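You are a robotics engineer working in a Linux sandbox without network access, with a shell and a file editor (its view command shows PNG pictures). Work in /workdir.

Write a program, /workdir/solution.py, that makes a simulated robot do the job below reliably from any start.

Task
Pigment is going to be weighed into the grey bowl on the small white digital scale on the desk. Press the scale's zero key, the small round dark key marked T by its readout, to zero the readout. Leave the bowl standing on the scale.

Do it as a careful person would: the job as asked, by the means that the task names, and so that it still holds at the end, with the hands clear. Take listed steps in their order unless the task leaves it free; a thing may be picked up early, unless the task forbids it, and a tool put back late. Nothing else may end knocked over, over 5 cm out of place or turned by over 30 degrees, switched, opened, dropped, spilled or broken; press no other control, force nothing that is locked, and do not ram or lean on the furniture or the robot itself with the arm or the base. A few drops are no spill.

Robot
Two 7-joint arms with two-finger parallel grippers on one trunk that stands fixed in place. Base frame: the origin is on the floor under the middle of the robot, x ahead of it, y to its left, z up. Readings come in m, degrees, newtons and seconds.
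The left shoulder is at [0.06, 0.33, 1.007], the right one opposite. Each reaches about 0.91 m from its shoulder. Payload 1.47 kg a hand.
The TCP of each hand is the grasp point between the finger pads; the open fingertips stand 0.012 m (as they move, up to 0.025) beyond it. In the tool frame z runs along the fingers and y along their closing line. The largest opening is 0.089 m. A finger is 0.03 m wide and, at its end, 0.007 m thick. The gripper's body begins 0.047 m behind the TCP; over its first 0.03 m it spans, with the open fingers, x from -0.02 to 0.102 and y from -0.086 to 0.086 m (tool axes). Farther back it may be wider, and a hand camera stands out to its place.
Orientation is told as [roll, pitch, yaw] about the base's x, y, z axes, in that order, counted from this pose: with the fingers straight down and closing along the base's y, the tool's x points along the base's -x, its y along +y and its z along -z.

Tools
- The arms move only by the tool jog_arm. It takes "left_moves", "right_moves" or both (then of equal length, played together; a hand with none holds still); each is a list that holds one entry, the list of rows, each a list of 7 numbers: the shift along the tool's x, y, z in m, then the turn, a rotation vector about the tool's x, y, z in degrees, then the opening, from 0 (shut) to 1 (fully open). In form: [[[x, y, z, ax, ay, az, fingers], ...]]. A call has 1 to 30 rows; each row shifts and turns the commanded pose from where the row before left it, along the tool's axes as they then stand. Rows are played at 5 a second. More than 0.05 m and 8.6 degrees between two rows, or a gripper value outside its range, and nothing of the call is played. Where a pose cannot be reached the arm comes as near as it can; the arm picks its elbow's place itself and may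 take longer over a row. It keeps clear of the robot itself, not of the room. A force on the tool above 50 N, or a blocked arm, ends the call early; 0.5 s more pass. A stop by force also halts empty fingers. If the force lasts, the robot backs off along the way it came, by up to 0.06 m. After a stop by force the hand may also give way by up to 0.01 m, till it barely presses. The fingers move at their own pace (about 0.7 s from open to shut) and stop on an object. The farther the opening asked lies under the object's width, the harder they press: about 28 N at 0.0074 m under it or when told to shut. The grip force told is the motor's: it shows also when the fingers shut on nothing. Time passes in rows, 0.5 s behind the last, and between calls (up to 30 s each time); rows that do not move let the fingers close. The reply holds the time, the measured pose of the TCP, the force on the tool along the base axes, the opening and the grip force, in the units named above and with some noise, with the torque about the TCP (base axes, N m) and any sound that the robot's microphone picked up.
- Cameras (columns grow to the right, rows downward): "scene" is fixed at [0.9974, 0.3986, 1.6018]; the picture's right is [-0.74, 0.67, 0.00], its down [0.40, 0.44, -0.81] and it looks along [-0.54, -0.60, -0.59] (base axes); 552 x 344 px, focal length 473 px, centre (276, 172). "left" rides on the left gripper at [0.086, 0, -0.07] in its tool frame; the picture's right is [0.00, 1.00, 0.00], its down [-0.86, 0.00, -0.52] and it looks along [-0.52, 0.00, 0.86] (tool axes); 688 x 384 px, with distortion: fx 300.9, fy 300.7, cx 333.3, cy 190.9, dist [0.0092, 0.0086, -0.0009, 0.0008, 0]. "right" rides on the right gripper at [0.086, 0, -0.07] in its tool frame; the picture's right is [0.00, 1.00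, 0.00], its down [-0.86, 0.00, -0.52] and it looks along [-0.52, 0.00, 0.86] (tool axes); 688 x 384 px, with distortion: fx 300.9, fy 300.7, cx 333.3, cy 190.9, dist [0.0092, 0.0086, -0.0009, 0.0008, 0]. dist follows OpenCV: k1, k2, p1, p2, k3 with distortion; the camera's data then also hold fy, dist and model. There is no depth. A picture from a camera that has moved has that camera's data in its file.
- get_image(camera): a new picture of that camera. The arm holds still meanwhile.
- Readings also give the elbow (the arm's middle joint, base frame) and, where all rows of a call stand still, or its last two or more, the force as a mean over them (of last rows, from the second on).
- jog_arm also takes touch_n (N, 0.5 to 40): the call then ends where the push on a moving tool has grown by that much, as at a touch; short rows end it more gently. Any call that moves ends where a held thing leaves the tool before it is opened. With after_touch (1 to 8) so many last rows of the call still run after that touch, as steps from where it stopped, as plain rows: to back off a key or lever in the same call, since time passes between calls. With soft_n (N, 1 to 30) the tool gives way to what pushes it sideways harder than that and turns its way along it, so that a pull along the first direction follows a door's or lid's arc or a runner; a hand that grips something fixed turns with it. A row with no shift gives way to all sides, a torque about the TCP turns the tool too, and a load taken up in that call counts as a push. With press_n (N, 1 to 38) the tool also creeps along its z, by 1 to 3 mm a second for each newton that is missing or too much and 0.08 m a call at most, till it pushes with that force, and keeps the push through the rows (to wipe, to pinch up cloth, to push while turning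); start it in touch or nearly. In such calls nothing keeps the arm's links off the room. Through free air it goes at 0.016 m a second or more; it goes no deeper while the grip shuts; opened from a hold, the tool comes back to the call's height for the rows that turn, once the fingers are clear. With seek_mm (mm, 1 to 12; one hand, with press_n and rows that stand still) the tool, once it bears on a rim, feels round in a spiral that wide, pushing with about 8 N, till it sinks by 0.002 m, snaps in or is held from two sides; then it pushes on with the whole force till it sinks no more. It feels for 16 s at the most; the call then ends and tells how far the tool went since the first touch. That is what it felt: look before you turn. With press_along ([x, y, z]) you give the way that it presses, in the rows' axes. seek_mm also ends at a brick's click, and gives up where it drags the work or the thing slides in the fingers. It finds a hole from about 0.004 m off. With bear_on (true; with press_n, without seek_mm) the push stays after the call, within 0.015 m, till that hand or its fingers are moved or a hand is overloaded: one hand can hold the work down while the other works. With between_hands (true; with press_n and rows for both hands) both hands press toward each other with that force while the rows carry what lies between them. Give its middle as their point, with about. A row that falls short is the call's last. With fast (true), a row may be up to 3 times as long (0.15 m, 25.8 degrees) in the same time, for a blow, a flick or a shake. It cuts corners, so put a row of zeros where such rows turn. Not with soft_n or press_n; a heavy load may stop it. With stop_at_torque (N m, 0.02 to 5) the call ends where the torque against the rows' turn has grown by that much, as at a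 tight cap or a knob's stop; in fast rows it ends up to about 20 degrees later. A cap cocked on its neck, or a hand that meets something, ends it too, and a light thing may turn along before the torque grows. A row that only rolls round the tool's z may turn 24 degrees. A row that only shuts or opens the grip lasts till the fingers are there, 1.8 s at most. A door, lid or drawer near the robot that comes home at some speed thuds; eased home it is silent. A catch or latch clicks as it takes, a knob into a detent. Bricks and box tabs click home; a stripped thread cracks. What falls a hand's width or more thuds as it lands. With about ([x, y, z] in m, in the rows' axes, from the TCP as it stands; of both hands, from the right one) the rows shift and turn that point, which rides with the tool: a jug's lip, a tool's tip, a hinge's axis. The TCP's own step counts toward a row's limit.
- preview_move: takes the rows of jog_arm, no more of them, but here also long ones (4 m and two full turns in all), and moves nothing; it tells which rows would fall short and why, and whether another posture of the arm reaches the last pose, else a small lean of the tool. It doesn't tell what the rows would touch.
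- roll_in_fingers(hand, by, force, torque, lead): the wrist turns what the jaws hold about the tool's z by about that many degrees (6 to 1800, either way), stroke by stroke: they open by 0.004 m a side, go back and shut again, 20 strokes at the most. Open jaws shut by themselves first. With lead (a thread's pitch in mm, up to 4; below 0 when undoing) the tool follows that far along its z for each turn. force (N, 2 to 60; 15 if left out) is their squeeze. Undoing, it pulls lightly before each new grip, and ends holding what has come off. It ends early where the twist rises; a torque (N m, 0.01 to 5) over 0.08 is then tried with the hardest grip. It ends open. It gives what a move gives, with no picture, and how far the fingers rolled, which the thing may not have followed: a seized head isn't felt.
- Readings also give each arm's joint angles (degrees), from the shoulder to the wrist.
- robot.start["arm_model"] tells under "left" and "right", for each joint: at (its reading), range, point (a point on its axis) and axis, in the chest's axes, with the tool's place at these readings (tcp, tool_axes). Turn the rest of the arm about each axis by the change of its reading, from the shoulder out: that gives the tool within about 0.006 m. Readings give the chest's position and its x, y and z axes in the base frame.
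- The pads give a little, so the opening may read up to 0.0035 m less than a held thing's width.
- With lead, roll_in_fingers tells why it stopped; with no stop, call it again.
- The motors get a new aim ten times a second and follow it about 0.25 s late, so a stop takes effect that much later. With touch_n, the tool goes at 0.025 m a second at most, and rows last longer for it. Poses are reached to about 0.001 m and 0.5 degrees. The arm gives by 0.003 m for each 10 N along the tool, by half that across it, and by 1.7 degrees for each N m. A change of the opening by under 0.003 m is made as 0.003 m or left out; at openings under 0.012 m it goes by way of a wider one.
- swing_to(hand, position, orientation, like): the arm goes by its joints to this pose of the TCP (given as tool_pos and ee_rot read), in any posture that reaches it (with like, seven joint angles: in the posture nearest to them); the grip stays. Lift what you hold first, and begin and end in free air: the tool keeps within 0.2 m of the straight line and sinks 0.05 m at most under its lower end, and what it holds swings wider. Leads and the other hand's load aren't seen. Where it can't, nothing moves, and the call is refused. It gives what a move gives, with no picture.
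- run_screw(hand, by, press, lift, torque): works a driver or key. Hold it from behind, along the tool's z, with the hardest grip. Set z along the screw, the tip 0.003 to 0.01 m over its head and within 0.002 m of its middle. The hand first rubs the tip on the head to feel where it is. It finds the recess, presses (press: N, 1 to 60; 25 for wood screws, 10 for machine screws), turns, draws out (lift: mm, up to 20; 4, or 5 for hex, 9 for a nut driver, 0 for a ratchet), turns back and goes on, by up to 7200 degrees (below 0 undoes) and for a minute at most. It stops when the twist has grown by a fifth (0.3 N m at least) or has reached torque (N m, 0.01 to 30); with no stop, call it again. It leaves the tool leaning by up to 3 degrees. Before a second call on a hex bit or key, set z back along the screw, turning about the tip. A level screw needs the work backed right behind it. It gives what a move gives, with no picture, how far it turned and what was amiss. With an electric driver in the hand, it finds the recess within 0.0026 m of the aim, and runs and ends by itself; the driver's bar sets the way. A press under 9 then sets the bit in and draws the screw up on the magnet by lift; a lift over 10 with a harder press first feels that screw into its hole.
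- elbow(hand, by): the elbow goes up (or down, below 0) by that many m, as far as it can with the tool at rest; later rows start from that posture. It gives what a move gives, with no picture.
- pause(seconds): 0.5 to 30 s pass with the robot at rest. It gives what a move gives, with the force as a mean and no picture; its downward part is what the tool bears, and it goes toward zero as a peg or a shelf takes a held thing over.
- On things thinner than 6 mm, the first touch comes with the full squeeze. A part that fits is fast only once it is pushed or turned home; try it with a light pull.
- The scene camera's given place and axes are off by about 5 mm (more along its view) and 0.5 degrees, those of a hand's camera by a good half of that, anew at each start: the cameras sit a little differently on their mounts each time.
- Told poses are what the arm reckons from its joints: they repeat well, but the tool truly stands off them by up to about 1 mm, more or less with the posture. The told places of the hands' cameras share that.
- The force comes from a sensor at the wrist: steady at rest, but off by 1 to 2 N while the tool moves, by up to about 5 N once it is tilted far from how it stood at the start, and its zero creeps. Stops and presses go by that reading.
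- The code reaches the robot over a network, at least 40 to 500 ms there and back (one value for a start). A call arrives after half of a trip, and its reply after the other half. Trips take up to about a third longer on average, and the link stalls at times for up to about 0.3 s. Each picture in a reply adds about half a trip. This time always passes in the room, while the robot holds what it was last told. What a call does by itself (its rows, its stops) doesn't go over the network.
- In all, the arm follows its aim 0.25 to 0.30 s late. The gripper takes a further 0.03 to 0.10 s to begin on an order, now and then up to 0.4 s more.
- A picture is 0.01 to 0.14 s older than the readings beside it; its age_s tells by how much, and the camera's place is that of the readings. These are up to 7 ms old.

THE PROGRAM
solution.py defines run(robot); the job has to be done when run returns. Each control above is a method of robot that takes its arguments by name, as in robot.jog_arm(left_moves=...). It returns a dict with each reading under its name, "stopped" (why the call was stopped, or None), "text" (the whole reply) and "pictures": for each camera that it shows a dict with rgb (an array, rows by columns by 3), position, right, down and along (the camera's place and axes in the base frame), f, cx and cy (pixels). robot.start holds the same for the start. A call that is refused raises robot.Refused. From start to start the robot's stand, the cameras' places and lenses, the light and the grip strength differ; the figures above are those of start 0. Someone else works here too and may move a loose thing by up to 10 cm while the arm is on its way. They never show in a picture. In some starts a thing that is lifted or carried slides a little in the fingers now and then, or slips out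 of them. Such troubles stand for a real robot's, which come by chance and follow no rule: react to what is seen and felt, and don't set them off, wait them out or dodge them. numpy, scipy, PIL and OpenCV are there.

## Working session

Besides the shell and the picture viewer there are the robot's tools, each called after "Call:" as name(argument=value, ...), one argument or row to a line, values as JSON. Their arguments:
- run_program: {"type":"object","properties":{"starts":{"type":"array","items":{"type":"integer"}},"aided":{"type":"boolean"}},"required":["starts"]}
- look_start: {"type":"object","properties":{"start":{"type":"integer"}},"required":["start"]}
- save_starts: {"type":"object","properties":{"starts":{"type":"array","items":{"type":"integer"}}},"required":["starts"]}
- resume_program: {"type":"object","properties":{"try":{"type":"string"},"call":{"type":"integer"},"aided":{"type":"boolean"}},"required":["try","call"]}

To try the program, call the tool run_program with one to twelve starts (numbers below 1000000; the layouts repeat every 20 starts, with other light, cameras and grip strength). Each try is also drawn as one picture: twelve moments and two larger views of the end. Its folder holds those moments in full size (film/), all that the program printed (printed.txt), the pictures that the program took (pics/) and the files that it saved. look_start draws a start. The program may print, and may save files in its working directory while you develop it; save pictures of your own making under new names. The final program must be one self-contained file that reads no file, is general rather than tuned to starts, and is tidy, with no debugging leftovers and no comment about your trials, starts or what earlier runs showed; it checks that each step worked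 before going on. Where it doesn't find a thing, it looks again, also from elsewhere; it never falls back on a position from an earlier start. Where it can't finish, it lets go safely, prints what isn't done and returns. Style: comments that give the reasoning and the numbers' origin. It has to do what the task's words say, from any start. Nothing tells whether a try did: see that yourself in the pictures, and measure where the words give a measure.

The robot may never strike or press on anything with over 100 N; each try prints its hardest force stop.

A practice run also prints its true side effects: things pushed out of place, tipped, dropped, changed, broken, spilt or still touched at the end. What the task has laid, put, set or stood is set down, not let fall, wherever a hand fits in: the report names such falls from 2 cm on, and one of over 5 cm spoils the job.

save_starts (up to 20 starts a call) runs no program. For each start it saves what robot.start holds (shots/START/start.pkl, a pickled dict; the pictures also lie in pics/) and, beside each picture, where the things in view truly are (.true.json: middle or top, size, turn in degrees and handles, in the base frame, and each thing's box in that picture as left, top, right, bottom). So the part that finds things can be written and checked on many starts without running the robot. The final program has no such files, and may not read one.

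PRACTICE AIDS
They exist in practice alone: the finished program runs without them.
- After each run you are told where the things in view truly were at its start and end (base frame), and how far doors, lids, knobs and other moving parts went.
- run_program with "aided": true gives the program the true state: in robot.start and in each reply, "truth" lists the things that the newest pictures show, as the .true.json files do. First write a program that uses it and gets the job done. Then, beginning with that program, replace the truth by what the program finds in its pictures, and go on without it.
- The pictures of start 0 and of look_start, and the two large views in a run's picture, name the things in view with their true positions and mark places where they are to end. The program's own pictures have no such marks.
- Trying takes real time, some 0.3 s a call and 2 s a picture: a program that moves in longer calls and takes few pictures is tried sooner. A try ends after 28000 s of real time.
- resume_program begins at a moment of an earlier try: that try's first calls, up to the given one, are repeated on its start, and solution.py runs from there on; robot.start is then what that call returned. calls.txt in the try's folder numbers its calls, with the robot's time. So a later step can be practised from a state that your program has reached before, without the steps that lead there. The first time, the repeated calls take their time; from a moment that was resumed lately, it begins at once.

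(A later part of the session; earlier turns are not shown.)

View /workdir/dev/m.png

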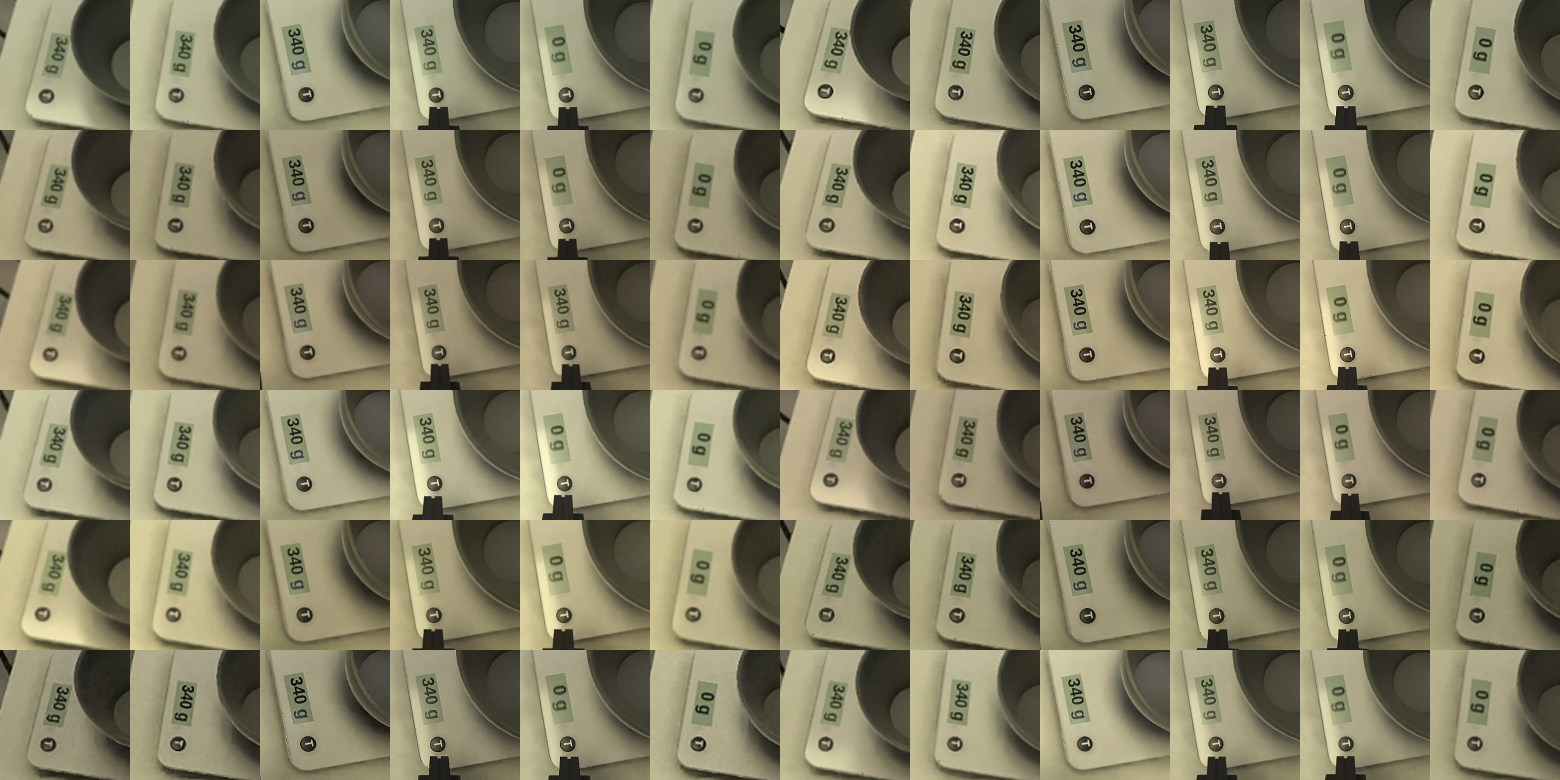

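```bash
cd /workdir; cat > solution.py <<'E'
"""Zero the scale under the grey bowl by pressing its round dark T key.

The right hand's camera finds the key (a dark disc with a light mark, beside a green
readout) and the bowl's rim; views from several places give their positions in space.
The shut fingers then press the key straight down, leaning clear of the bowl, and the
camera checks that the readout shows zero and that the bowl stands where it stood.
"""
from collections import namedtuple

import cv2
import numpy as np
from scipy.ndimage import map_coordinates
from scipy.spatial.transform import Rotation

# --- The hand (m, degrees, tool axes) ---------------------------------------------------

UP = np.array([0.0, 0.0, 1.0])
# Tool axes at the reading [0, 0, 0] of roll, pitch and yaw.
FINGERS_DOWN = np.diag([-1.0, 1.0, -1.0])
# Lowest edge of the shut fingertips while they lean with the camera on top: they end
# 0.023 beyond the TCP and are 0.024 wide there (measured by touch).
TIP = np.array([-0.012, 0.0, 0.023])
# Corners of the fingertips and of the gripper's body. The body's figures are the data
# sheet's for open fingers, so they err on the safe side for shut ones.
TIP_BOX = ((-0.015, 0.015), (-0.007, 0.007), 0.023)
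BODY_BOX = ((-0.02, 0.102), (-0.086, 0.086), -0.047)
# An ordinary posture with the elbow up and the wrist mid-range, to swing into.
ELBOW_UP = [15, -10, 0, 90, 0, 35, 10]

# Search poses as (x, y, heading). At this height the tips pass a good 0.15 above things
# on a desk as high as the shoulders. The camera looks 31 degrees back from the fingers,
# so this lean has it look ahead and down. The first three cover the reach in front of the
# right arm; the others look further left, from nearer, and further right.
LOOKOUT_Z, LOOKOUT_LEAN = 1.26, 50.0
LOOKOUTS = [(0.55, -0.20, 10), (0.58, -0.06, 10), (0.64, -0.14, 10),
            (0.60, -0.04, 35), (0.52, -0.10, 35), (0.46, -0.16, 20),
            (0.44, -0.28, 0), (0.52, -0.34, 0), (0.50, -0.44, -20), (0.58, -0.30, -20)]

# Where the key lies in the tool's axes for the close views: 0.2 from the lens and clear of
# the fingers in the picture. The side view gives a base of 0.07, or about 1 mm of depth.
CLOSE_VIEW = np.array([0.0, 0.0, 0.10])
SIDE_VIEW = np.array([0.0, 0.07, 0.125])
# The press starts above and may end below the key's estimated top by several times the
# camera's mounting error of about 3 mm; the touch ends it.
HOVER, OVERTRAVEL = 0.014, 0.012
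# A keypad's key takes a few newtons; more is used only if the readout stays as it was.
PRESS_FORCES = (5.0, 12.0, 25.0)
GUARD_N = 7.0           # unwanted contact; well above the sensor's 2 N error in motion
WANTED_CLEARANCE = 0.02  # between hand and bowl
LEAST_CLEARANCE = 0.005

# --- The scale's looks (measured in close pictures) -------------------------------------

KEY_RADIUS = 0.008
# The readout, in key radii from the key's middle: near end, far end and half its width.
READOUT_NEAR, READOUT_FAR, READOUT_HALF = 2.7, 9.3, 1.33
BOWL_RADIUS = 0.078

# A disc lies on a level plane; its middle and radius are slopes, that is, level offsets
# from the camera for each metre of drop.
Disc = namedtuple("Disc", "middle radius")
# 'to_readout' runs from the key along the readout, and is one key radius long.
Panel = namedtuple("Panel", "key to_readout")
Scale = namedtuple("Scale", "key rim rim_radius")


class Setback(Exception):
    """A step did not work; the message says which."""


# --- Seeing -----------------------------------------------------------------------------

def left_of(v):
    """The level vector v, turned a quarter anticlockwise as seen from above."""
    return np.stack([-v[..., 1], v[..., 0]], axis=-1)


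def fit_circle(points):
    """Least-squares circle through points."""
    origin = points.mean(axis=0)
    p = points - origin
    a, b, c = np.linalg.lstsq(np.c_[2 * p, np.ones(len(p))], (p ** 2).sum(axis=1), rcond=None)[0]
    return Disc(origin + [a, b], np.sqrt(c + a * a + b * b))


class View:
    """A hand camera's picture, addressed by slopes.

    That equals looking straight down from the camera's place, so level circles and
    rectangles keep their shape whatever their height.
    """

    def __init__(self, picture):
        self.picture = picture
        self.eye = np.asarray(picture["position"], float)
        self.axes = np.array([picture["right"], picture["down"], picture["along"]], float)
        self.pixel = 1.0 / picture["f"]
        rgb = picture["rgb"].astype(np.float32)
        self.grey = cv2.GaussianBlur(rgb.mean(axis=2), (0, 0), 0.6)
        # A ratio of green to red does not change with brightness, and a colour cast only
        # shifts it, so it can be compared with the scale's white case.
        smooth = cv2.GaussianBlur(rgb, (0, 0), 1.0) + 5.0
        self.green = np.log(smooth[..., 1] / smooth[..., 0])

    def sample(self, layer, slopes):
        """The layer's values at these slopes; NaN outside the picture."""
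        pic = self.picture
        rays = slopes @ self.axes[:, :2].T - self.axes[:, 2]
        depth = np.maximum(rays[..., 2], 0.05)
        x, y = rays[..., 0] / depth, rays[..., 1] / depth
        k1, k2, p1, p2, k3 = pic.get("dist", np.zeros(5))
        r2 = np.minimum(x * x + y * y, 3.0)  # the lens model ends at the picture's corners
        bulge = 1 + r2 * (k1 + r2 * (k2 + r2 * k3))
        col = pic["cx"] + pic["f"] * (x * bulge + 2 * p1 * x * y + p2 * (r2 + 2 * x * x))
        row = pic["cy"] + pic.get("fy", pic["f"]) * (y * bulge + p1 * (r2 + 2 * y * y) + 2 * p2 * x * y)
        return map_coordinates(layer, [row, col], order=1, cval=np.nan)

    def dark_blobs(self):
        """Roughly round dark patches, at any of several grey levels since the light varies."""
        # Slopes up to 1.3 (52 degrees); flatter views are too coarse to use.
        ticks = np.arange(-1.3, 1.3, self.pixel)
        plan = self.sample(self.grey, np.stack(np.meshgrid(ticks, ticks), axis=-1))
        white = np.nanpercentile(plan, 97)
        blobs = []
        for level in np.arange(0.2, 0.85, 0.05) * white:
            outlines, _ = cv2.findContours((plan < level).astype(np.uint8), cv2.RETR_LIST, cv2.CHAIN_APPROX_SIMPLE)
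            for outline in outlines:
                centre, radius = cv2.minEnclosingCircle(outline)
                area = cv2.contourArea(cv2.convexHull(outline))
                if radius < 3.5 or area < 0.65 * np.pi * radius ** 2:
                    continue
                blob = Disc(ticks[0] + np.array(centre) * self.pixel, (radius + 0.5) * self.pixel)
                if not any(np.linalg.norm(blob.middle - b.middle) + abs(blob.radius - b.radius) < 0.15 * b.radius
                           for b in blobs):
                    blobs.append(blob)
        return blobs

    def trace_disc(self, guess, reach, tolerance, share):
        """Fit a circle to the dark-to-light edge near the guessed one.

        The edge is sought within 'reach' of the guess, and 'share' of the circle has to
        show it within 'tolerance' (both as parts of the radius). None if it doesn't.
        """
        angles = np.linspace(0, 2 * np.pi, 60, endpoint=False)
        spokes = np.c_[np.cos(angles), np.sin(angles)]
        disc = guess
        for _ in range(2):
            radii = np.arange(disc.radius * (1 - reach), disc.radius * (1 + reach), self.pixel / 4)
            grey = self.sample(self.grey, disc.middle + spokes[:, None] * radii[:, None])
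            rise = np.nan_to_num(grey[:, 4:] - grey[:, :-4])  # over one pixel
            strength = rise.max(axis=1)
            points = disc.middle + spokes * radii[2 + rise.argmax(axis=1), None]
            edged = strength > max(3.0, 0.25 * np.percentile(strength, 80))
            used = edged
            for limit in (4 * tolerance, 2 * tolerance, tolerance):
                if used.mean() < share:
                    return None
                disc = fit_circle(points[used])
                off = np.abs(np.linalg.norm(points - disc.middle, axis=1) - disc.radius)
                used = edged & (off < limit * disc.radius)
            if used.mean() < share or not 0.6 < disc.radius / guess.radius < 1.5:
                return None
        return disc

    def ring(self, disc, factor):
        angles = np.linspace(0, 2 * np.pi, 32, endpoint=False)
        return self.sample(self.grey, disc.middle + factor * disc.radius * np.c_[np.cos(angles), np.sin(angles)])

    def is_marked_key(self, disc):
        """Dark, with a lighter mark in its middle, and light all round."""
        case, face = np.percentile(self.ring(disc, 1.4), 20), np.median(self.ring(disc, 0.7))
        mark = max(self.ring(disc, factor).max() for factor in (0.0, 0.2, 0.4))
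        return case > 1.3 * face and mark > face + 0.1 * (case - face)

    def readout_beside(self, key):
        """The way to the readout, and by how much it is greener than the case around it."""
        along, across = np.meshgrid(np.linspace(READOUT_NEAR, READOUT_FAR, 14), np.linspace(-1, 1, 5) * READOUT_HALF)
        rim = np.ones(along.shape, bool)
        rim[1:-1, 1:-1] = False
        outline = np.c_[along[rim], across[rim]]
        # Probes in pairs, a quarter of a key radius inside and outside the outline.
        middle = np.array([(READOUT_NEAR + READOUT_FAR) / 2, 0.0])
        inward = 0.25 / np.array([(READOUT_FAR - READOUT_NEAR) / 2, READOUT_HALF]) * (middle - outline)
        angles = np.radians(np.arange(0, 360, 1.5))
        sizes = key.radius * np.arange(0.85, 1.2, 0.025)
        ways = (np.c_[np.cos(angles), np.sin(angles)] * sizes[:, None, None]).reshape(-1, 1, 2)

        def probe(layer, points, ways):
            return self.sample(layer, key.middle + points[:, :1] * ways + points[:, 1:] * left_of(ways))

        step = probe(self.green, outline + inward, ways) - probe(self.green, outline - inward, ways)
        # The readout is about 0.1 greener than the case; clipping keeps a few strongly
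        # coloured probes from outweighing the rest.
        scores = np.clip(np.nan_to_num(step), -0.12, 0.12).mean(axis=1)
        way = ways[scores.argmax()]
        case = np.percentile(probe(self.grey, outline - 2 * inward, way), 25)
        lit = case > 0.65 * np.median(self.ring(key, 1.4))
        return way[0], scores.max() if lit else 0.0

    def find_panel(self, blobs):
        """The marked key that has a readout beside it, or None."""
        best, best_score = None, 0.025
        for blob in blobs:
            # Seen from over 0.1 above, the key's radius is a slope of under 0.08.
            key = self.trace_disc(blob, 0.45, 0.12, 0.8) if blob.radius < 0.08 else None
            if key and self.is_marked_key(key):
                way, score = self.readout_beside(key)
                if score > best_score:
                    best, best_score = Panel(key, way), score
        return best

    def find_rim(self, blobs, panel):
        """The rim of the bowl that stands behind the panel, or None."""
        # The rim is nearer to the camera than the key, so it looks larger than in proportion.
        least = np.linalg.norm(panel.to_readout) * BOWL_RADIUS / KEY_RADIUS
        rims = [self.trace_disc(blob, 0.15, 0.025, 0.55) for blob in blobs
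                if 0.9 < blob.radius / least < 1.8 and np.linalg.norm(blob.middle - panel.key.middle) < 3 * blob.radius]
        return max((rim for rim in rims if rim), key=lambda rim: rim.radius, default=None)

    def disc_at(self, middle, radius):
        """How a level circle in space looks from here."""
        drop = self.eye[2] - middle[2]
        return Disc((middle - self.eye)[:2] / drop, radius / drop)

    def shows_rim(self, scale):
        """Whether the bowl's rim is within 0.01 of its known place; a third of it in view will do."""
        expected = self.disc_at(scale.rim, scale.rim_radius)
        rim = self.trace_disc(expected, 0.15, 0.025, 0.33)
        return bool(rim) and np.linalg.norm(rim.middle - expected.middle) < expected.radius * 0.01 / scale.rim_radius

    def reads_zero(self, panel):
        """Whether the readout shows just a 0 and its unit."""
        # Ten samples to a key radius, in reading order: the text ends at the key.
        along, across = np.meshgrid(np.arange(READOUT_FAR - 0.3, READOUT_NEAR + 0.2, -0.1),
                                    np.arange(0.2 - READOUT_HALF, READOUT_HALF - 0.2, 0.1))
        grey = self.sample(self.grey, panel.key.middle + along[..., None] * panel.to_readout
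                           + across[..., None] * left_of(panel.to_readout))
        if np.isnan(grey).any():
            return False
        # Closing over more than a stroke's width leaves the background with its glare.
        ink = 1 - grey / cv2.morphologyEx(grey, cv2.MORPH_CLOSE, np.ones((5, 21), np.uint8))
        strong = np.percentile(ink, 98)
        _, _, boxes, _ = cv2.connectedComponentsWithStats((ink > 0.45 * strong).astype(np.uint8))
        # Characters are 1.5 key radii high; anything under 0.9 is grain.
        signs = sorted((box for box in boxes[1:] if box[3] >= 9), key=lambda box: box[0])
        if strong < 0.12 or len(signs) != 2:
            return False
        # A 0 is one digit wide, and an oval that is lighter in its middle than on each side.
        x, y, w, h, _ = signs[0]
        digit = ink[y:y + h, x:x + w]
        row, column = digit[h // 2], digit[:, w // 2]
        sides = [row[:w // 2].max(), row[w // 2:].max(), column[:h // 2].max(), column[h // 2:].max()]
        return w < h and digit[h // 2, w // 2] < 0.6 * min(sides)


def triangulate(views, discs):
    """Middle and radius of a level circle seen in several views, and the rays' worst miss."""
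    rays = [np.append(disc.middle, -1.0) for disc in discs]
    across = [np.eye(3) - np.outer(ray, ray) / (ray @ ray) for ray in rays]
    point = np.linalg.lstsq(sum(across), sum(a @ view.eye for a, view in zip(across, views)), rcond=None)[0]
    miss = max(np.linalg.norm(a @ (point - view.eye)) for a, view in zip(across, views))
    radius = np.mean([disc.radius * (view.eye[2] - point[2]) for view, disc in zip(views, discs)])
    return point, radius, miss


# --- Moving -----------------------------------------------------------------------------

def leaning(heading, lean):
    """Tool axes with the fingers leaning from straight down towards a heading, camera on top."""
    return Rotation.from_euler("ZY", [heading, -lean], degrees=True).as_matrix() @ np.diag([1.0, -1.0, -1.0])


def rows_between(start, end, count):
    """Rows for a straight, evenly turning move between two poses, with the fingers shut."""
    shift = (end[0] - start[0]) / count
    turn = Rotation.from_matrix(start[1].T @ end[1]).as_rotvec() / count
    return [[*((start[1] @ Rotation.from_rotvec(turn * i).as_matrix()).T @ shift).tolist(),
             *np.degrees(turn).tolist(), 0.0] for i in range(count)]


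class Arm:
    """The right arm and its camera; a pose is the pair of TCP position and tool axes."""

    def __init__(self, robot):
        self.robot = robot
        self.reading = robot.start
        self.shoulder = np.array(robot.start["chest position"]) + robot.start["arm_model"]["right"]["point"][0]

    @property
    def pose(self):
        turn = Rotation.from_euler("xyz", self.reading["right_ee_rot"], degrees=True).as_matrix()
        return np.array(self.reading["right_tool_pos"]), turn @ FINGERS_DOWN

    def swing(self, pose):
        angles = Rotation.from_matrix(pose[1] @ FINGERS_DOWN).as_euler("xyz", degrees=True)
        self.reading = self.robot.swing_to(hand="right", position=pose[0].tolist(),
                                           orientation=angles.tolist(), like=ELBOW_UP)

    def jog(self, pose, step=0.03, **options):
        """Go straight towards the pose and return why the move was stopped, if it was."""
        position, axes = self.pose
        turn = np.degrees(Rotation.from_matrix(axes.T @ pose[1]).magnitude())
        # A call takes 30 rows at most, and a row 8.6 degrees.
        count = int(np.clip(np.ceil(max(np.linalg.norm(pose[0] - position) / step, turn / 7)), 1, 30))
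        self.reading = self.robot.jog_arm(right_moves=[rows_between(self.pose, pose, count)], **options)
        return self.reading["stopped"]

    def go(self, pose, **options):
        """Reach the pose through free air. Long moves can end a few mm off, so those are redone."""
        for _ in range(3):
            if self.jog(pose, **options):
                raise Setback("the hand was stopped on its way: " + self.reading["stopped"])
            if np.linalg.norm(self.pose[0] - pose[0]) < 0.003:
                return
        raise Setback("the hand fell short of its aim")

    def can_follow(self, poses):
        rows = [rows_between(a, b, 1)[0] for a, b in zip([self.pose] + poses, poses)]
        return "every row is in reach" in self.robot.preview_move(right_moves=[rows])["text"]

    def wait(self, seconds):
        self.reading = self.robot.pause(seconds=seconds)

    def look(self):
        # A picture is up to 0.14 s older than its pose, so let the arm come to rest first.
        self.wait(0.5)
        return View(self.robot.get_image(camera="right")["pictures"]["right"])

    def withdraw(self):
        """Back to the search height: first up and backwards, where the arm came from."""
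        position, axes = self.pose
        if position[2] < LOOKOUT_Z - 0.05:
            self.jog((position + 0.05 * UP - 0.04 * axes[:, 2], axes), step=0.02)
        self.jog(lookout(0))


def lookout(index):
    x, y, heading = LOOKOUTS[index]
    return np.array([x, y, LOOKOUT_Z]), leaning(heading, LOOKOUT_LEAN)


def hand_outline():
    """Points on the hand's skin, taken to taper straight from the body to the fingertips."""
    def frame(box):
        (x0, x1), (y0, y1), z = box
        corners = np.array([[x0, y0, z], [x1, y0, z], [x1, y1, z], [x0, y1, z]])
        return np.linspace(corners, np.roll(corners, 1, axis=0), 12, endpoint=False)
    return np.linspace(frame(TIP_BOX), frame(BODY_BOX), 8).reshape(-1, 3)


def clearance(scale, poses):
    """Least gap between the hand and the bowl, taken as a cylinder, along a path of one orientation."""
    places = np.concatenate([np.linspace(a[0], b[0], 5) for a, b in zip(poses, poses[1:])])
    offsets = places[:, None] + hand_outline() @ poses[0][1].T - scale.rim
    beside, above = np.linalg.norm(offsets[..., :2], axis=-1) - scale.rim_radius, offsets[..., 2]
    return np.hypot(np.maximum(beside, 0), np.maximum(above, 0)).min()


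def press_path(scale, axes):
    """Poses for the side view, the close view, the start of the press and its deepest end."""
    # The side view is taken from the side away from the bowl, which might hide the key.
    side = np.copysign(1.0, (scale.rim - scale.key) @ axes[:, 1])
    on_key = scale.key - axes @ TIP
    places = [scale.key - axes @ (SIDE_VIEW * [1, side, 1]), scale.key - axes @ CLOSE_VIEW,
              on_key + HOVER * UP, on_key - OVERTRAVEL * UP]
    return [(place, axes) for place in places]


# --- The job ----------------------------------------------------------------------------

def survey(arm):
    """Find key and bowl from above, going on until three views agree on both."""
    sightings = []
    for index in range(len(LOOKOUTS)):
        # The camera's place comes with each picture, so the pose need not be met exactly.
        if arm.jog(lookout(index)):
            raise Setback("the hand was stopped while searching")
        view = arm.look()
        blobs = view.dark_blobs()
        panel = view.find_panel(blobs)
        rim = panel and view.find_rim(blobs, panel)
        if rim:
            sightings.append((view, panel.key, rim))
        if rim and len(sightings) >= 3:
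            views, keys, rims = zip(*sightings[-3:])
            key, key_radius, key_miss = triangulate(views, keys)
            rim, rim_radius, rim_miss = triangulate(views, rims)
            # Rays at a thing that stood still meet within a few pixels, of 1.3 mm each.
            if (key_miss < 0.004 and rim_miss < 0.008 and abs(key_radius / KEY_RADIUS - 1) < 0.3
                    and abs(rim_radius / BOWL_RADIUS - 1) < 0.2 and rim[2] > key[2]):
                return Scale(key, rim, rim_radius)
    raise Setback("no scale with its key in sight and the bowl on it was found")


def choose_axes(arm, scale):
    """An orientation that reaches the key and keeps clear of the bowl."""
    outward = np.degrees(np.arctan2(*(scale.key - arm.shoulder)[1::-1]))
    # Leaning outwards from the shoulder adds reach, and about 35 degrees has the camera look
    # straight down. So options are listed from there, and keep that order once clear enough.
    options = [leaning(outward + turn, lean) for lean in (35, 42, 25)
               for turn in sorted(range(-48, 49, 8), key=abs)]
    gaps = [min(clearance(scale, press_path(scale, axes)), WANTED_CLEARANCE) for axes in options]
    for gap, axes in sorted(zip(gaps, options), key=lambda option: -option[0]):
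        if gap >= LEAST_CLEARANCE and arm.can_follow(press_path(scale, axes)):
            return axes
    raise Setback("the key cannot be reached clear of the bowl")


def close_in(arm, scale, axes):
    """Measure the key from two close views, which also show whether anything was moved meanwhile."""
    views, keys = [], []
    for pose in press_path(scale, axes)[:2]:
        arm.go(pose)
        view = arm.look()
        panel = view.find_panel(view.dark_blobs())
        if panel is None or not view.shows_rim(scale):
            raise Setback("key or bowl is not where it was seen from above")
        views.append(view)
        keys.append(panel.key)
    key, _, miss = triangulate(views, keys)
    if miss > 0.002 or np.linalg.norm(key - scale.key) > 0.02:
        raise Setback("the close views disagree on the key's place")
    # The outline's middle lies at half the height of the key, which stands 3 mm proud.
    return scale._replace(key=key + 0.0015 * UP)


def press(arm, scale, axes, force):
    """Press straight down, so that nothing pushes the scale sideways, and let go again."""
    _, close_view, hover, deepest = press_path(scale, axes)
    arm.go(hover, step=0.005, touch_n=GUARD_N)
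    # A stop comes 0.25 s late. At 1 mm a row that is 1.3 mm, or 4 N more on this springy arm.
    touched = arm.jog(deepest, step=0.001, touch_n=force)
    print("Key at %s pressed with %.0f N; heard: %s." % (scale.key.round(4), force, arm.reading.get("heard")))
    arm.go(hover, step=0.005)
    arm.go(close_view, step=0.02)
    if not touched:
        raise Setback("the fingers met no key")


def readout_is_zero(arm, scale, axes):
    """Read the readout; it may need time to settle, and glare differs between the two views."""
    side_view, close_view = press_path(scale, axes)[:2]
    for pose in (close_view, side_view, close_view):
        arm.go(pose)
        arm.wait(1.5)
        view = arm.look()
        panel = view.find_panel(view.dark_blobs())
        if panel and view.reads_zero(panel):
            return True
    return False


def zero_scale(arm):
    """Press until the readout shows zero, looking afresh after each setback. Returns the scale or None."""
    forces = list(PRESS_FORCES)
    # Each force gets one go, and as many again are left for looks or moves that fail.
    for _ in range(2 * len(PRESS_FORCES)):
        try:
            scale = survey(arm)
            axes = choose_axes(arm, scale)
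            scale = close_in(arm, scale, axes)
            press(arm, scale, axes, forces[0])
            if readout_is_zero(arm, scale, axes):
                return scale
            print("The readout does not show zero.")
            forces.pop(0)
        except Setback as setback:
            print("Setback: %s." % setback)
        finally:
            arm.withdraw()
        if not forces:
            break
    return None


def run(robot):
    arm = Arm(robot)
    try:
        arm.swing(lookout(0))
        scale = zero_scale(arm)
        if scale is None:
            print("Not done: the readout could not be zeroed.")
        elif arm.look().shows_rim(scale):
            print("Done: the readout shows zero, the bowl stands on the scale and the hands are clear.")
        else:
            print("The readout shows zero, but the bowl was not seen in its place afterwards.")
    except robot.Refused as refusal:
        print("Not done: a move was refused (%s)." % refusal)
E
cat > dev/ev.py <<'E'
import sys,glob,pickle,time,numpy as np,cv2
sys.path.insert(0,'.')
import solution as S
np.set_printoptions(precision=1,suppress=True,linewidth=200)
for d in sorted(glob.glob('runs/004_*')):
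    key,pics=pickle.load(open(d+'/data.pkl','rb'))
    bowl=key+[0.055,-0.104,0.068]
    t=time.time()
    V=[S.View(p) for p,_ in pics];B=[v.dark_blobs() for v in V];P=[v.find_panel(b) for v,b in zip(V,B)]
    Rm=[p and v.find_rim(b,p) for v,b,p in zip(V,B,P)]
    print(d,'t %.1f'%(time.time()-t),'panel',[int(bool(p)) for p in P],'rim',[int(bool(r)) for r in Rm],'zero',[p and int(v.reads_zero(p)) for v,p in zip(V,P)],'score',np.array([v.readout_beside(p.key)[1]*100 for v,p in zip(V,P) if p]))
    try:
        k,r,m=S.triangulate(V[:2],[p.key for p in P[:2]]);k2,r2,m2=S.triangulate(V[2:4],[p.key for p in P[2:4]])
        b,rb,mb=S.triangulate(V[:2],Rm[:2])
        sc=S.Scale(k,b,rb)
        print('   far',(k-key)*1e3,'%.1f %.1f'%(r*1e3,m*1e3),'near',(k2-key)*1e3,'%.1f %.1f'%(r2*1e3,m2*1e3),'rim',(b-bowl)*1e3,'%.1f %.1f'%(rb*1e3,mb*1e3),[int(v.shows_rim(sc)) for v in V],'size',np.array([100*np.linalg.norm(p.to_readout)/p.key.radius for p in P]))
    except Exception as e: print('  ',repr(e))
E
python3 dev/ev.py; python3 -c "
import cv2,numpy as np,pickle,glob,solution as S
out=[]
for d in sorted(glob.glob('runs/004_*'))[:6]:
    key,pics=pickle.load(open(d+'/data.pkl','rb'))
    row=[]
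    for i in (3,4):
        v=S.View(pics[i][0]);p=v.find_panel(v.dark_blobs())
        a,c=np.meshgrid(np.arange(10.5,-1.5,-0.025),np.arange(-2,2,0.025))
        g=v.sample(v.grey,p.key.middle+a[...,None]*p.to_readout+c[...,None]*S.left_of(p.to_readout))
        g=cv2.cvtColor(np.nan_to_num(g).astype(np.uint8),cv2.COLOR_GRAY2BGR)
        cv2.rectangle(g,(int((10.5-S.READOUT_FAR)*40),int((2-S.READOUT_HALF)*40)),(int((10.5-S.READOUT_NEAR)*40),int((2+S.READOUT_HALF)*40)),(0,0,255));cv2.circle(g,(420,80),40,(0,0,255))
        row.append(g)
    out.append(np.hstack(row))
cv2.imwrite('dev/m.png',np.vstack(out))"
```

```text
runs/004_start1 t 0.7 panel [1, 1, 1, 1, 1, 1] rim [1, 1, 0, 0, 0, 1] zero [0, 0, 0, 0, 1, 1] score [4.3 5.3 8.3 6.4 6.7 5.4]
   far [ 0.1 -0.3 -3.4] 9.1 0.4 near [-0.2 -0.2 -0.5] 8.9 0.2 rim [ 0.   0.1 -0.9] 78.8 0.4 [1, 1, 0, 1, 1, 1] size [100.  100.  102.5 102.5 102.5 100. ]
runs/004_start11 t 0.7 panel [1, 1, 1, 1, 1, 1] rim [1, 1, 0, 0, 0, 1] zero [0, 0, 0, 0, 1, 1] score [4.4 5.1 8.1 6.5 6.5 5.3]
   far [-0.   0.5 -2.5] 9.1 0.2 near [-1.  -0.5 -2.5] 8.9 0.0 rim [-0.6  0.6 -1.2] 79.1 0.0 [1, 1, 0, 1, 1, 1] size [100.   97.5 102.5 102.5 102.5 100. ]
runs/004_start13 t 0.6 panel [1, 1, 1, 1, 1, 1] rim [1, 1, 0, 0, 0, 1] zero [0, 0, 0, 0, 0, 1] score [4.  4.8 7.8 6.8 6.9 4.9]
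   far [ 4.5 -3.4 -7.2] 9.0 0.2 near [ 2.4 -3.9 -6.1] 8.9 0.1 rim [ 4.2 -3.3 -5.4] 78.7 0.2 [1, 1, 0, 1, 1, 1] size [102.5 100.  102.5 102.5 102.5 100. ]
runs/004_start17 t 0.8 panel [1, 1, 1, 1, 1, 1] rim [1, 1, 0, 0, 0, 1] zero [0, 0, 0, 0, 1, 1] score [4.5 5.1 8.1 6.6 6.5 5.3]
   far [-0.2  1.7 -0.2] 9.1 0.1 near [ 1.5  1.3 -1.9] 9.0 0.3 rim [-0.3  1.8 -0.3] 78.9 0.1 [1, 1, 0, 1, 1, 1] size [ 97.5  97.5 100.  102.5 102.5 100. ]
runs/004_start18 t 0.7 panel [1, 1, 1, 1, 1, 1] rim [1, 1, 0, 0, 0, 1] zero [0, 0, 0, 0, 1, 1] score [4.2 4.9 8.3 6.7 6.4 5.2]
   far [-2.   3.   3.8] 8.9 0.0 near [-0.2  2.5  2.3] 8.9 0.1 rim [-1.7  3.   3.5] 78.6 0.2 [1, 1, 0, 1, 1, 1] size [102.5 102.5 102.5 102.5 102.5 100. ]
runs/004_start2 t 1.0 panel [1, 1, 1, 1, 1, 1] rim [1, 1, 0, 0, 0, 1] zero [0, 0, 0, 0, 1, 1] score [4.8 5.7 8.5 7.1 7.3 6. ]
   far [ 1.9 -2.2 -1.8] 9.2 0.4 near [ 0.2 -2.1  1.5] 9.0 0.2 rim [ 2.  -2.3  0.1] 79.7 0.3 [1, 1, 0, 1, 1, 1] size [100.   97.5 100.  100.  102.5  97.5]
runs/004_start4 t 1.0 panel [1, 1, 1, 1, 1, 1] rim [1, 1, 0, 0, 0, 1] zero [0, 0, 0, 0, 1, 1] score [4.6 5.5 8.6 6.8 6.7 5.7]
   far [1.8 0.6 3.6] 9.1 0.5 near [ 2.4 -0.4  2.3] 9.1 0.1 rim [1.5 0.5 4.5] 79.1 0.6 [1, 1, 0, 1, 1, 1] size [100.  100.  100.  102.5 102.5 100. ]
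runs/004_start5 t 1.1 panel [1, 1, 1, 1, 1, 1] rim [1, 1, 0, 0, 0, 1] zero [0, 0, 0, 0, 1, 1] score [4.7 5.5 8.6 7.  6.8 5.6]
   far [-1.6 -1.5  0.9] 9.1 0.1 near [-2.6 -1.1 -0.3] 9.0 0.2 rim [-1.3 -1.8  0.4] 79.4 0.6 [1, 1, 0, 1, 1, 1] size [100.   97.5 100.  102.5 102.5 100. ]
runs/004_start6 t 0.9 panel [1, 1, 1, 1, 1, 1] rim [1, 1, 0, 0, 0, 1] zero [0, 0, 0, 0, 1, 1] score [4.7 5.6 8.3 6.8 6.8 5.8]
   far [-0.  -2.  -3.1] 9.1 0.1 near [-0.3 -2.1 -3.6] 9.0 0.1 rim [-0.2 -2.3 -3.2] 79.1 0.2 [1, 1, 0, 1, 1, 1] size [100.  100.  100.  102.5 102.5 100. ]
runs/004_start7 t 0.9 panel [1, 1, 1, 1, 1, 1] rim [1, 1, 0, 0, 0, 1] zero [0, 0, 0, 0, 1, 1] score [4.2 5.2 8.2 7.  7.  5.3]
   far [ 8.6 -2.8 -5.3] 9.0 0.4 near [ 4.3 -4.5 -8. ] 9.0 0.0 rim [ 7.8 -3.2 -4.5] 79.0 0.4 [1, 1, 0, 1, 1, 1] size [102.5 100.  100.  102.5 102.5 102.5]
runs/004_start8 t 1.0 panel [1, 1, 1, 1, 1, 1] rim [1, 1, 0, 0, 0, 1] zero [0, 0, 0, 0, 1, 1] score [4.7 5.8 8.5 6.8 6.6 5.6]
   far [-1.5 -1.3  1.7] 9.3 0.2 near [-1.8 -0.4  3.4] 9.0 0.0 rim [-1.7 -1.5  2.3] 79.6 0.4 [1, 1, 0, 1, 1, 1] size [ 97.5  97.5 100.  102.5 102.5  97.5]
runs/004_start9 t 0.9 panel [1, 1, 1, 1, 1, 1] rim [1, 1, 0, 0, 0, 1] zero [0, 0, 0, 0, 1, 1] score [4.7 5.6 8.3 6.7 6.8 5.8]
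   far [ 1.8  0.8 -2.4] 9.0 0.0 near [ 1.3 -0.1 -4.5] 9.0 0.1 rim [ 2.4  1.  -3.1] 79.1 0.2 [1, 1, 0, 1, 1, 1] size [100.  100.  100.  102.5 102.5 100. ]
```

View /workdir/dev/m.png

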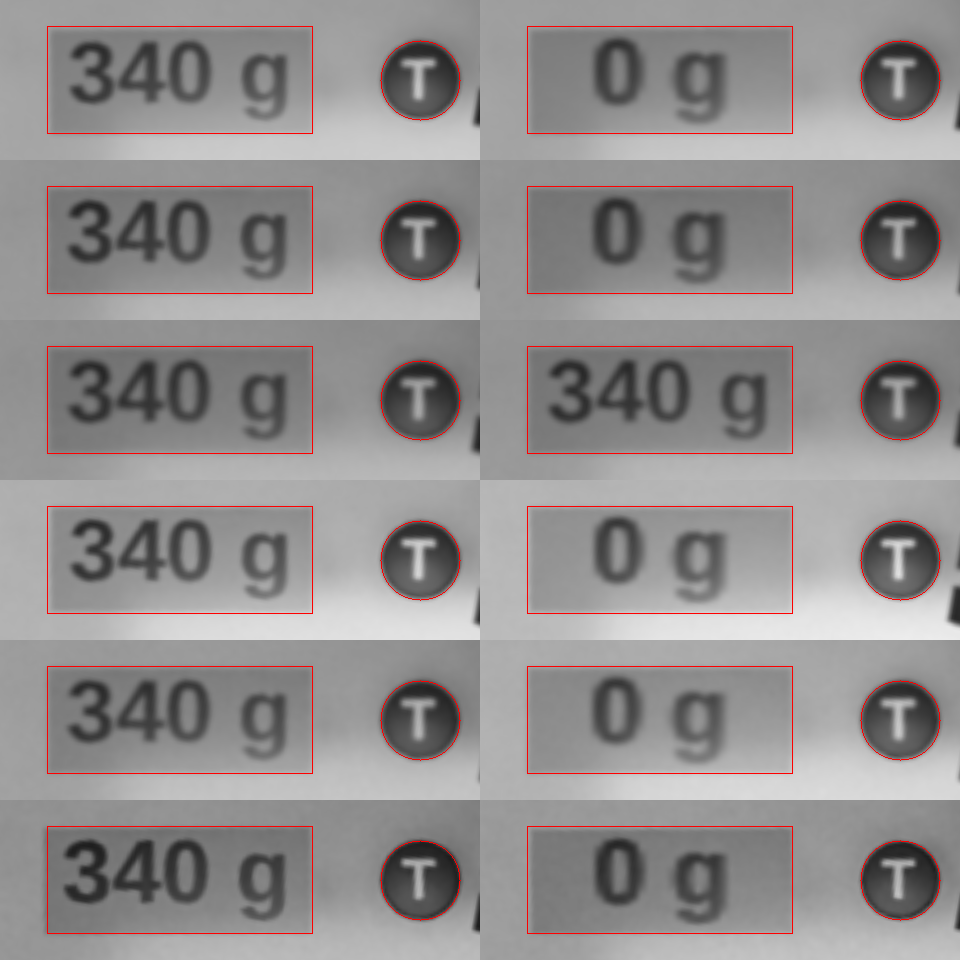

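```bash
cd /workdir; python3 - <<'E'
s=open('solution.py').read()
def rep(a,b):
    global s
    assert s.count(a)==1,a
    s=s.replace(a,b)
rep("KEY_RADIUS = 0.008","KEY_RADIUS = 0.009")
rep("READOUT_NEAR, READOUT_FAR, READOUT_HALF = 2.7, 9.3, 1.33","READOUT_NEAR, READOUT_FAR, READOUT_HALF = 2.75, 9.4, 1.35")
rep("BOWL_RADIUS = 0.078","BOWL_RADIUS = 0.079")
rep("""# The press starts above and may end below the key's estimated top by several times the
# camera's mounting error of about 3 mm; the touch ends it.
HOVER, OVERTRAVEL = 0.014, 0.012
""","""# The press starts above, and may go on below, the key's estimated top by six times the
# camera's mounting error of about 3 mm; the touch ends it.
HOVER, OVERTRAVEL = 0.018, 0.018
""")
a=s.index("    def trace_disc");b=s.index("    def ring")
s=s[:a]+'''    def edge_near(self, disc, reach):
        """On 60 spokes, the strongest dark-to-light edge within 'reach' (a part of the radius).

        Returns the points, which of them are real edges, and which spokes are in the picture.
        """
        spokes = circle(60)
        radii = np.arange(disc.radius * (1 - reach), disc.radius * (1 + reach), self.pixel / 4)
        grey = self.sample(self.grey, disc.middle + spokes[:, None] * radii[:, None])
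        rise = np.nan_to_num(grey[:, 4:] - grey[:, :-4])  # over one pixel
        strength = rise.max(axis=1)
        points = disc.middle + spokes * radii[2 + rise.argmax(axis=1), None]
        # Grain makes steps of 2 or 3 grey levels.
        return points, strength > max(3.0, 0.25 * np.percentile(strength, 80)), ~np.isnan(grey).any(axis=1)

    def trace_disc(self, guess, reach, tolerance, share):
        """Fit a circle to the edge near the guessed one, dropping outliers step by step.

        None unless 'share' of the circle shows an edge within 'tolerance' (a part of the radius).
        """
        disc = guess
        for _ in range(2):
            points, edged, _ = self.edge_near(disc, reach)
            used = edged
            for limit in (4 * tolerance, 2 * tolerance, tolerance):
                if used.mean() < share:
                    return None
                disc = fit_circle(points[used])
                used = edged & (distance_to(disc, points) < limit * disc.radius)
            if used.mean() < share or not 0.7 < disc.radius / guess.radius < 1.5:
                return None
        return disc

'''+s[b:]
rep('''        angles = np.linspace(0, 2 * np.pi, 32, endpoint=False)
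        return self.sample(self.grey, disc.middle + factor * disc.radius * np.c_[np.cos(angles), np.sin(angles)])
''','''        """Grey values on a circle of that many radii round the disc's middle."""
        return self.sample(self.grey, disc.middle + factor * disc.radius * circle(32))
''')
rep('''def fit_circle(points):''','''def circle(count):
    """Unit vectors spread evenly round a full turn."""
    angles = np.linspace(0, 2 * np.pi, count, endpoint=False)
    return np.c_[np.cos(angles), np.sin(angles)]


def distance_to(disc, points):
    """How far the points lie from the disc's outline."""
    return np.abs(np.linalg.norm(points - disc.middle, axis=1) - disc.radius)


def fit_circle(points):''')
rep('''        # Probes in pairs, a quarter of a key radius inside and outside the outline.''','''        # Probes in pairs, 0.35 key radii inside and outside the outline: past the blur, short of the digits.''')
rep("inward = 0.25 /","inward = 0.35 /")
rep('''        angles = np.radians(np.arange(0, 360, 1.5))
        sizes = key.radius * np.arange(0.85, 1.2, 0.025)
        ways = (np.c_[np.cos(angles), np.sin(angles)] * sizes[:, None, None]).reshape(-1, 1, 2)
''','''        # Try all directions, and a range of sizes since so small a key gives the scale only roughly.
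        sizes = key.radius * np.arange(0.85, 1.2, 0.025)
        ways = (circle(240) * sizes[:, None, None]).reshape(-1, 1, 2)
''')
rep("outline - 2 * inward, way","outline - inward, way")
a=s.index("    def disc_at");b=s.index("    def reads_zero")
s=s[:a]+'''    def shows_rim(self, scale):
        """Whether most of the bowl's rim, as far as it is in view, lies within 8 mm of its known place."""
        drop = self.eye[2] - scale.rim[2]
        expected = Disc((scale.rim - self.eye)[:2] / drop, scale.rim_radius / drop)
        points, edged, visible = self.edge_near(expected, 0.25)
        on_rim = edged & visible & (distance_to(expected, points) * drop < 0.008)
        return on_rim.sum() >= max(8, 0.6 * visible.sum())

'''+s[b:]
rep('''        if panel is None or not view.shows_rim(scale):
            raise Setback("key or bowl is not where it was seen from above")
        views.append(view)
        keys.append(panel.key)
''','''        if panel is None:
            raise Setback("the key is not where it was seen from above")
        views.append(view)
        keys.append(panel.key)
    if not views[-1].shows_rim(scale):
        raise Setback("the bowl is not where it was seen from above")
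''')
a=s.index("    # A stop comes 0.25 s late.");b=s.index("def readout_is_zero")
s=s[:a]+'''    # A stop comes 0.25 s late. At 1.4 mm a row that is 1.8 mm, or 6 N more on this springy arm.
    stroke = rows_between(arm.pose, deepest, 25)
    # Holding for 0.4 s and lifting in the same call keeps the press short, whatever the network does.
    release = rows_between(deepest, deepest, 2) + rows_between(deepest, (deepest[0] + 0.012 * UP, axes), 3)
    touched = arm.play(stroke + release, touch_n=force, after_touch=len(release))
    print("Key at %s, pressed with %.0f N; heard: %s." % (scale.key.round(3), force, arm.reading.get("heard")))
    arm.go(hover, step=0.01)
    arm.go(close_view, step=0.02)
    if not touched:
        raise Setback("the fingers met no key")


'''+s[b:]
rep('''    def jog(self, pose, step=0.03, **options):
        """Go straight towards the pose and return why the move was stopped, if it was."""
''','''    def play(self, rows, **options):
        """Play the rows and return why they were stopped, if they were."""
        self.reading = self.robot.jog_arm(right_moves=[rows], **options)
        return self.reading["stopped"]

    def jog(self, pose, step=0.03, **options):
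        """Go straight towards the pose and return why the move was stopped, if it was."""
''')
rep('''        self.reading = self.robot.jog_arm(right_moves=[rows_between(self.pose, pose, count)], **options)
        return self.reading["stopped"]

    def go''','''        return self.play(rows_between(self.pose, pose, count), **options)

    def go''')
open('solution.py','w').write(s)
E
python3 dev/ev.py | cut -c1-170 | head -12; python3 - <<'E'
import sys; sys.path.insert(0,'/workdir')
import solution as S, numpy as np
key=np.array([.745,-.124,.961]); sc=S.Scale(key,key+[.055,-.104,.068],.079)
for lean in (25,35,42):
    print(lean,[(h,round(1e3*S.clearance(sc,S.press_path(sc,S.leaning(h,lean))))) for h in range(-32,33,8)])
E
```

```text
runs/004_start1 t 0.9 panel [1, 1, 1, 1, 1, 1] rim [1, 1, 0, 0, 0, 1] zero [0, 0, 0, 0, 1, 1] score [5.5 6.7 9.  6.7 6.8 6.7]
   far [ 0.1 -0.3 -3.4] 9.0 0.4 near [-0.2 -0.2 -0.5] 8.9 0.2 rim [ 0.   0.1 -0.9] 78.8 0.4 [1, 1, 1, 1, 1, 1] size [100.  100.  100.  102.5 102.5 100. ]
runs/004_start11 t 0.9 panel [1, 1, 1, 1, 1, 1] rim [1, 1, 0, 0, 0, 1] zero [0, 0, 0, 0, 1, 1] score [5.7 6.5 8.9 6.8 6.8 6.7]
   far [-0.   0.5 -2.5] 9.1 0.2 near [-1.  -0.5 -2.5] 8.9 0.0 rim [-0.6  0.6 -1.2] 79.1 0.0 [1, 1, 1, 1, 1, 1] size [100.   97.5 100.  102.5 102.5 100. ]
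runs/004_start13 t 0.7 panel [1, 1, 1, 1, 1, 1] rim [1, 1, 0, 0, 0, 1] zero [0, 0, 0, 0, 0, 1] score [5.2 6.2 8.6 7.1 7.2 6.2]
   far [ 4.6 -3.4 -7.4] 9.0 0.2 near [ 2.4 -3.9 -6.1] 8.9 0.1 rim [ 4.2 -3.3 -5.4] 78.7 0.2 [1, 1, 1, 1, 1, 1] size [100.  100.  100.  102.5 102.5 100. ]
runs/004_start17 t 0.9 panel [1, 1, 1, 1, 1, 1] rim [1, 1, 0, 0, 0, 1] zero [0, 0, 0, 0, 1, 1] score [5.8 6.6 8.8 6.8 6.7 6.7]
   far [-0.1  1.7 -0.4] 9.1 0.1 near [ 1.5  1.3 -1.9] 9.0 0.3 rim [-0.3  1.8 -0.3] 78.9 0.1 [1, 1, 1, 1, 1, 1] size [ 97.5  97.5 100.  100.  102.5  97.5]
runs/004_start18 t 0.9 panel [1, 1, 1, 1, 1, 1] rim [1, 1, 0, 0, 0, 1] zero [0, 0, 0, 0, 1, 1] score [5.3 6.3 9.1 6.9 6.6 6.6]
   far [-2.   3.   3.8] 8.9 0.0 near [-0.2  2.5  2.3] 8.9 0.1 rim [-1.7  3.   3.5] 78.6 0.2 [1, 1, 1, 1, 1, 1] size [102.5 100.  100.  102.5 102.5 100. ]
runs/004_start2 t 1.0 panel [1, 1, 1, 1, 1, 1] rim [1, 1, 0, 0, 0, 1] zero [0, 0, 0, 0, 1, 1] score [6.1 7.1 9.  7.2 7.4 7.5]
   far [ 1.9 -2.2 -1.8] 9.2 0.4 near [ 0.2 -2.1  1.5] 9.0 0.2 rim [ 2.  -2.3  0.1] 79.7 0.3 [1, 1, 1, 1, 1, 1] size [ 97.5  97.5 100.  100.  102.5  97.5]
25 [(-32, 0), (-24, 0), (-16, 0), (-8, 0), (0, 0), (8, 0), (16, 0), (24, 0), (32, 0)]
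35 [(-32, 0), (-24, 0), (-16, 0), (-8, 0), (0, 0), (8, 0), (16, 0), (24, 0), (32, 0)]
42 [(-32, 0), (-24, 0), (-16, 0), (-8, 0), (0, 0), (8, 0), (16, 0), (24, 0), (32, 0)]
```

Call:
run_program(
  starts=[20,21,22],
)

```text
start 20: the program ran to its end; ended at 68 s after 64 calls; force stops 0; side effects: none; picture: runs/005_start20/film.png
truly, at the start (base frame, m): fabric balance tare button middle [0.745, -0.124, 0.959], slid to -0.0 (shut 0.0, open 0.002); bowl middle [0.8, -0.228, 0.994], turned 180.0 degrees
truly, at the end (base frame, m): fabric balance tare button middle [0.745, -0.124, 0.959], slid to -0.0 (shut 0.0, open 0.002); bowl middle [0.8, -0.228, 0.994], turned 180.0 degrees; fabric balance middle [0.8, -0.21, 0.949], turned 180.0 degrees
truly, parts that move: fabric balance tare button slides from 0 (shut) to 2 (open) mm: -0 at the start, -0 to -0 on the way, -0 at the end
Setback: the key cannot be reached clear of the bowl.
Setback: the key cannot be reached clear of the bowl.
Setback: the key cannot be reached clear of the bowl.
Setback: the key cannot be reached clear of the bowl.
Setback: the key cannot be reached clear of the bowl.
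Setback: the key cannot be reached clear of the bowl.
Not done: the readout could not be zeroed.

start 21: the program ran to its end; ended at 78 s after 61 calls; force stops 0; side effects: none; picture: runs/005_start21/film.png
truly, at the start (base frame, m): fabric balance tare button middle [0.745, -0.074, 0.959], slid to -0.0 (shut 0.0, open 0.002); bowl middle [0.8, -0.178, 0.994], turned 180.0 degrees
truly, at the end (base frame, m): fabric balance tare button middle [0.745, -0.074, 0.959], slid to -0.0 (shut 0.0, open 0.002); bowl middle [0.8, -0.178, 0.994], turned 180.0 degrees; fabric balance middle [0.8, -0.16, 0.949], turned 180.0 degrees
truly, parts that move: fabric balance tare button slides from 0 (shut) to 2 (open) mm: -0 at the start, -0 to -0 on the way, -0 at the end
Setback: the key cannot be reached clear of the bowl.
Setback: the key cannot be reached clear of the bowl.
Setback: the key cannot be reached clear of the bowl.
Setback: the key cannot be reached clear of the bowl.
Setback: the key cannot be reached clear of the bowl.
Setback: the key cannot be reached clear of the bowl.
Not done: the readout could not be zeroed.

start 22: the program ran to its end; ended at 72 s after 61 calls; force stops 0; side effects: none; picture: runs/005_start22/film.png
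truly, at the start (base frame, m): fabric balance tare button middle [0.795, -0.074, 0.959], slid to -0.0 (shut 0.0, open 0.002); bowl middle [0.85, -0.178, 0.994], turned 180.0 degrees
truly, at the end (base frame, m): fabric balance tare button middle [0.795, -0.074, 0.959], slid to -0.0 (shut 0.0, open 0.002); bowl middle [0.85, -0.178, 0.994], turned 180.0 degrees; fabric balance middle [0.85, -0.16, 0.949], turned 180.0 degrees
truly, parts that move: fabric balance tare button slides from 0 (shut) to 2 (open) mm: -0 at the start, -0 to -0 on the way, -0 at the end
Setback: the key cannot be reached clear of the bowl.
Setback: the key cannot be reached clear of the bowl.
Setback: the key cannot be reached clear of the bowl.
Setback: the key cannot be reached clear of the bowl.
Setback: the key cannot be reached clear of the bowl.
Setback: the key cannot be reached clear of the bowl.
Not done: the readout could not be zeroed.
```

```bash
cd /workdir; ls runs/002_start0/pics/*scene* runs/003_start3/pics/*scene*; python3 - <<'E'
import cv2,json,numpy as np,solution as S,glob
out=[]
for f,tcp,R in (('runs/002_start0/pics/021_scene',[0.7448,-0.1248,0.9888],S.leaning(14.8,32.1)),(sorted(glob.glob('runs/003_start3/pics/*scene.png'))[-1][:-4],[0.7462,-0.1242,0.9857],S.leaning(0,35))):
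    c=json.load(open(f+'.json'));im=cv2.imread(f+'.png');k=4
    im=cv2.resize(im,None,fx=k,fy=k,interpolation=cv2.INTER_CUBIC)
    def pr(p):
        v=np.array(tcp)+R@p-c['position'];z=v@c['along'];return (int(k*(c['cx']+c['f']*(v@c['right'])/z)),int(k*(c['cy']+c['f']*(v@c['down'])/z)))
    for (x0,x1,y,z,col) in ((-.015,.015,.007,.023,(0,0,255)),(-.02,.02,.05,-.047,(0,255,0)),(-.02,.102,.086,-.047,(255,0,0)),(-.04,.04,.06,-.10,(0,255,255))):
        cv2.polylines(im,[np.array([pr(np.array(p)) for p in ([x0,-y,z],[x1,-y,z],[x1,y,z],[x0,y,z])])],True,col,1)
    u,v=pr(np.array([0,0,-0.05]));out.append(im[v-380:v+320,u-400:u+300])
cv2.imwrite('dev/m.png',np.hstack(out))
E
```

```text
runs/002_start0/pics/000_scene.json
runs/002_start0/pics/000_scene.png
runs/002_start0/pics/016_scene.json
runs/002_start0/pics/016_scene.png
runs/002_start0/pics/021_scene.json
runs/002_start0/pics/021_scene.png
runs/003_start3/pics/000_scene.json
runs/003_start3/pics/000_scene.png
runs/003_start3/pics/027_scene.json
runs/003_start3/pics/027_scene.png
```

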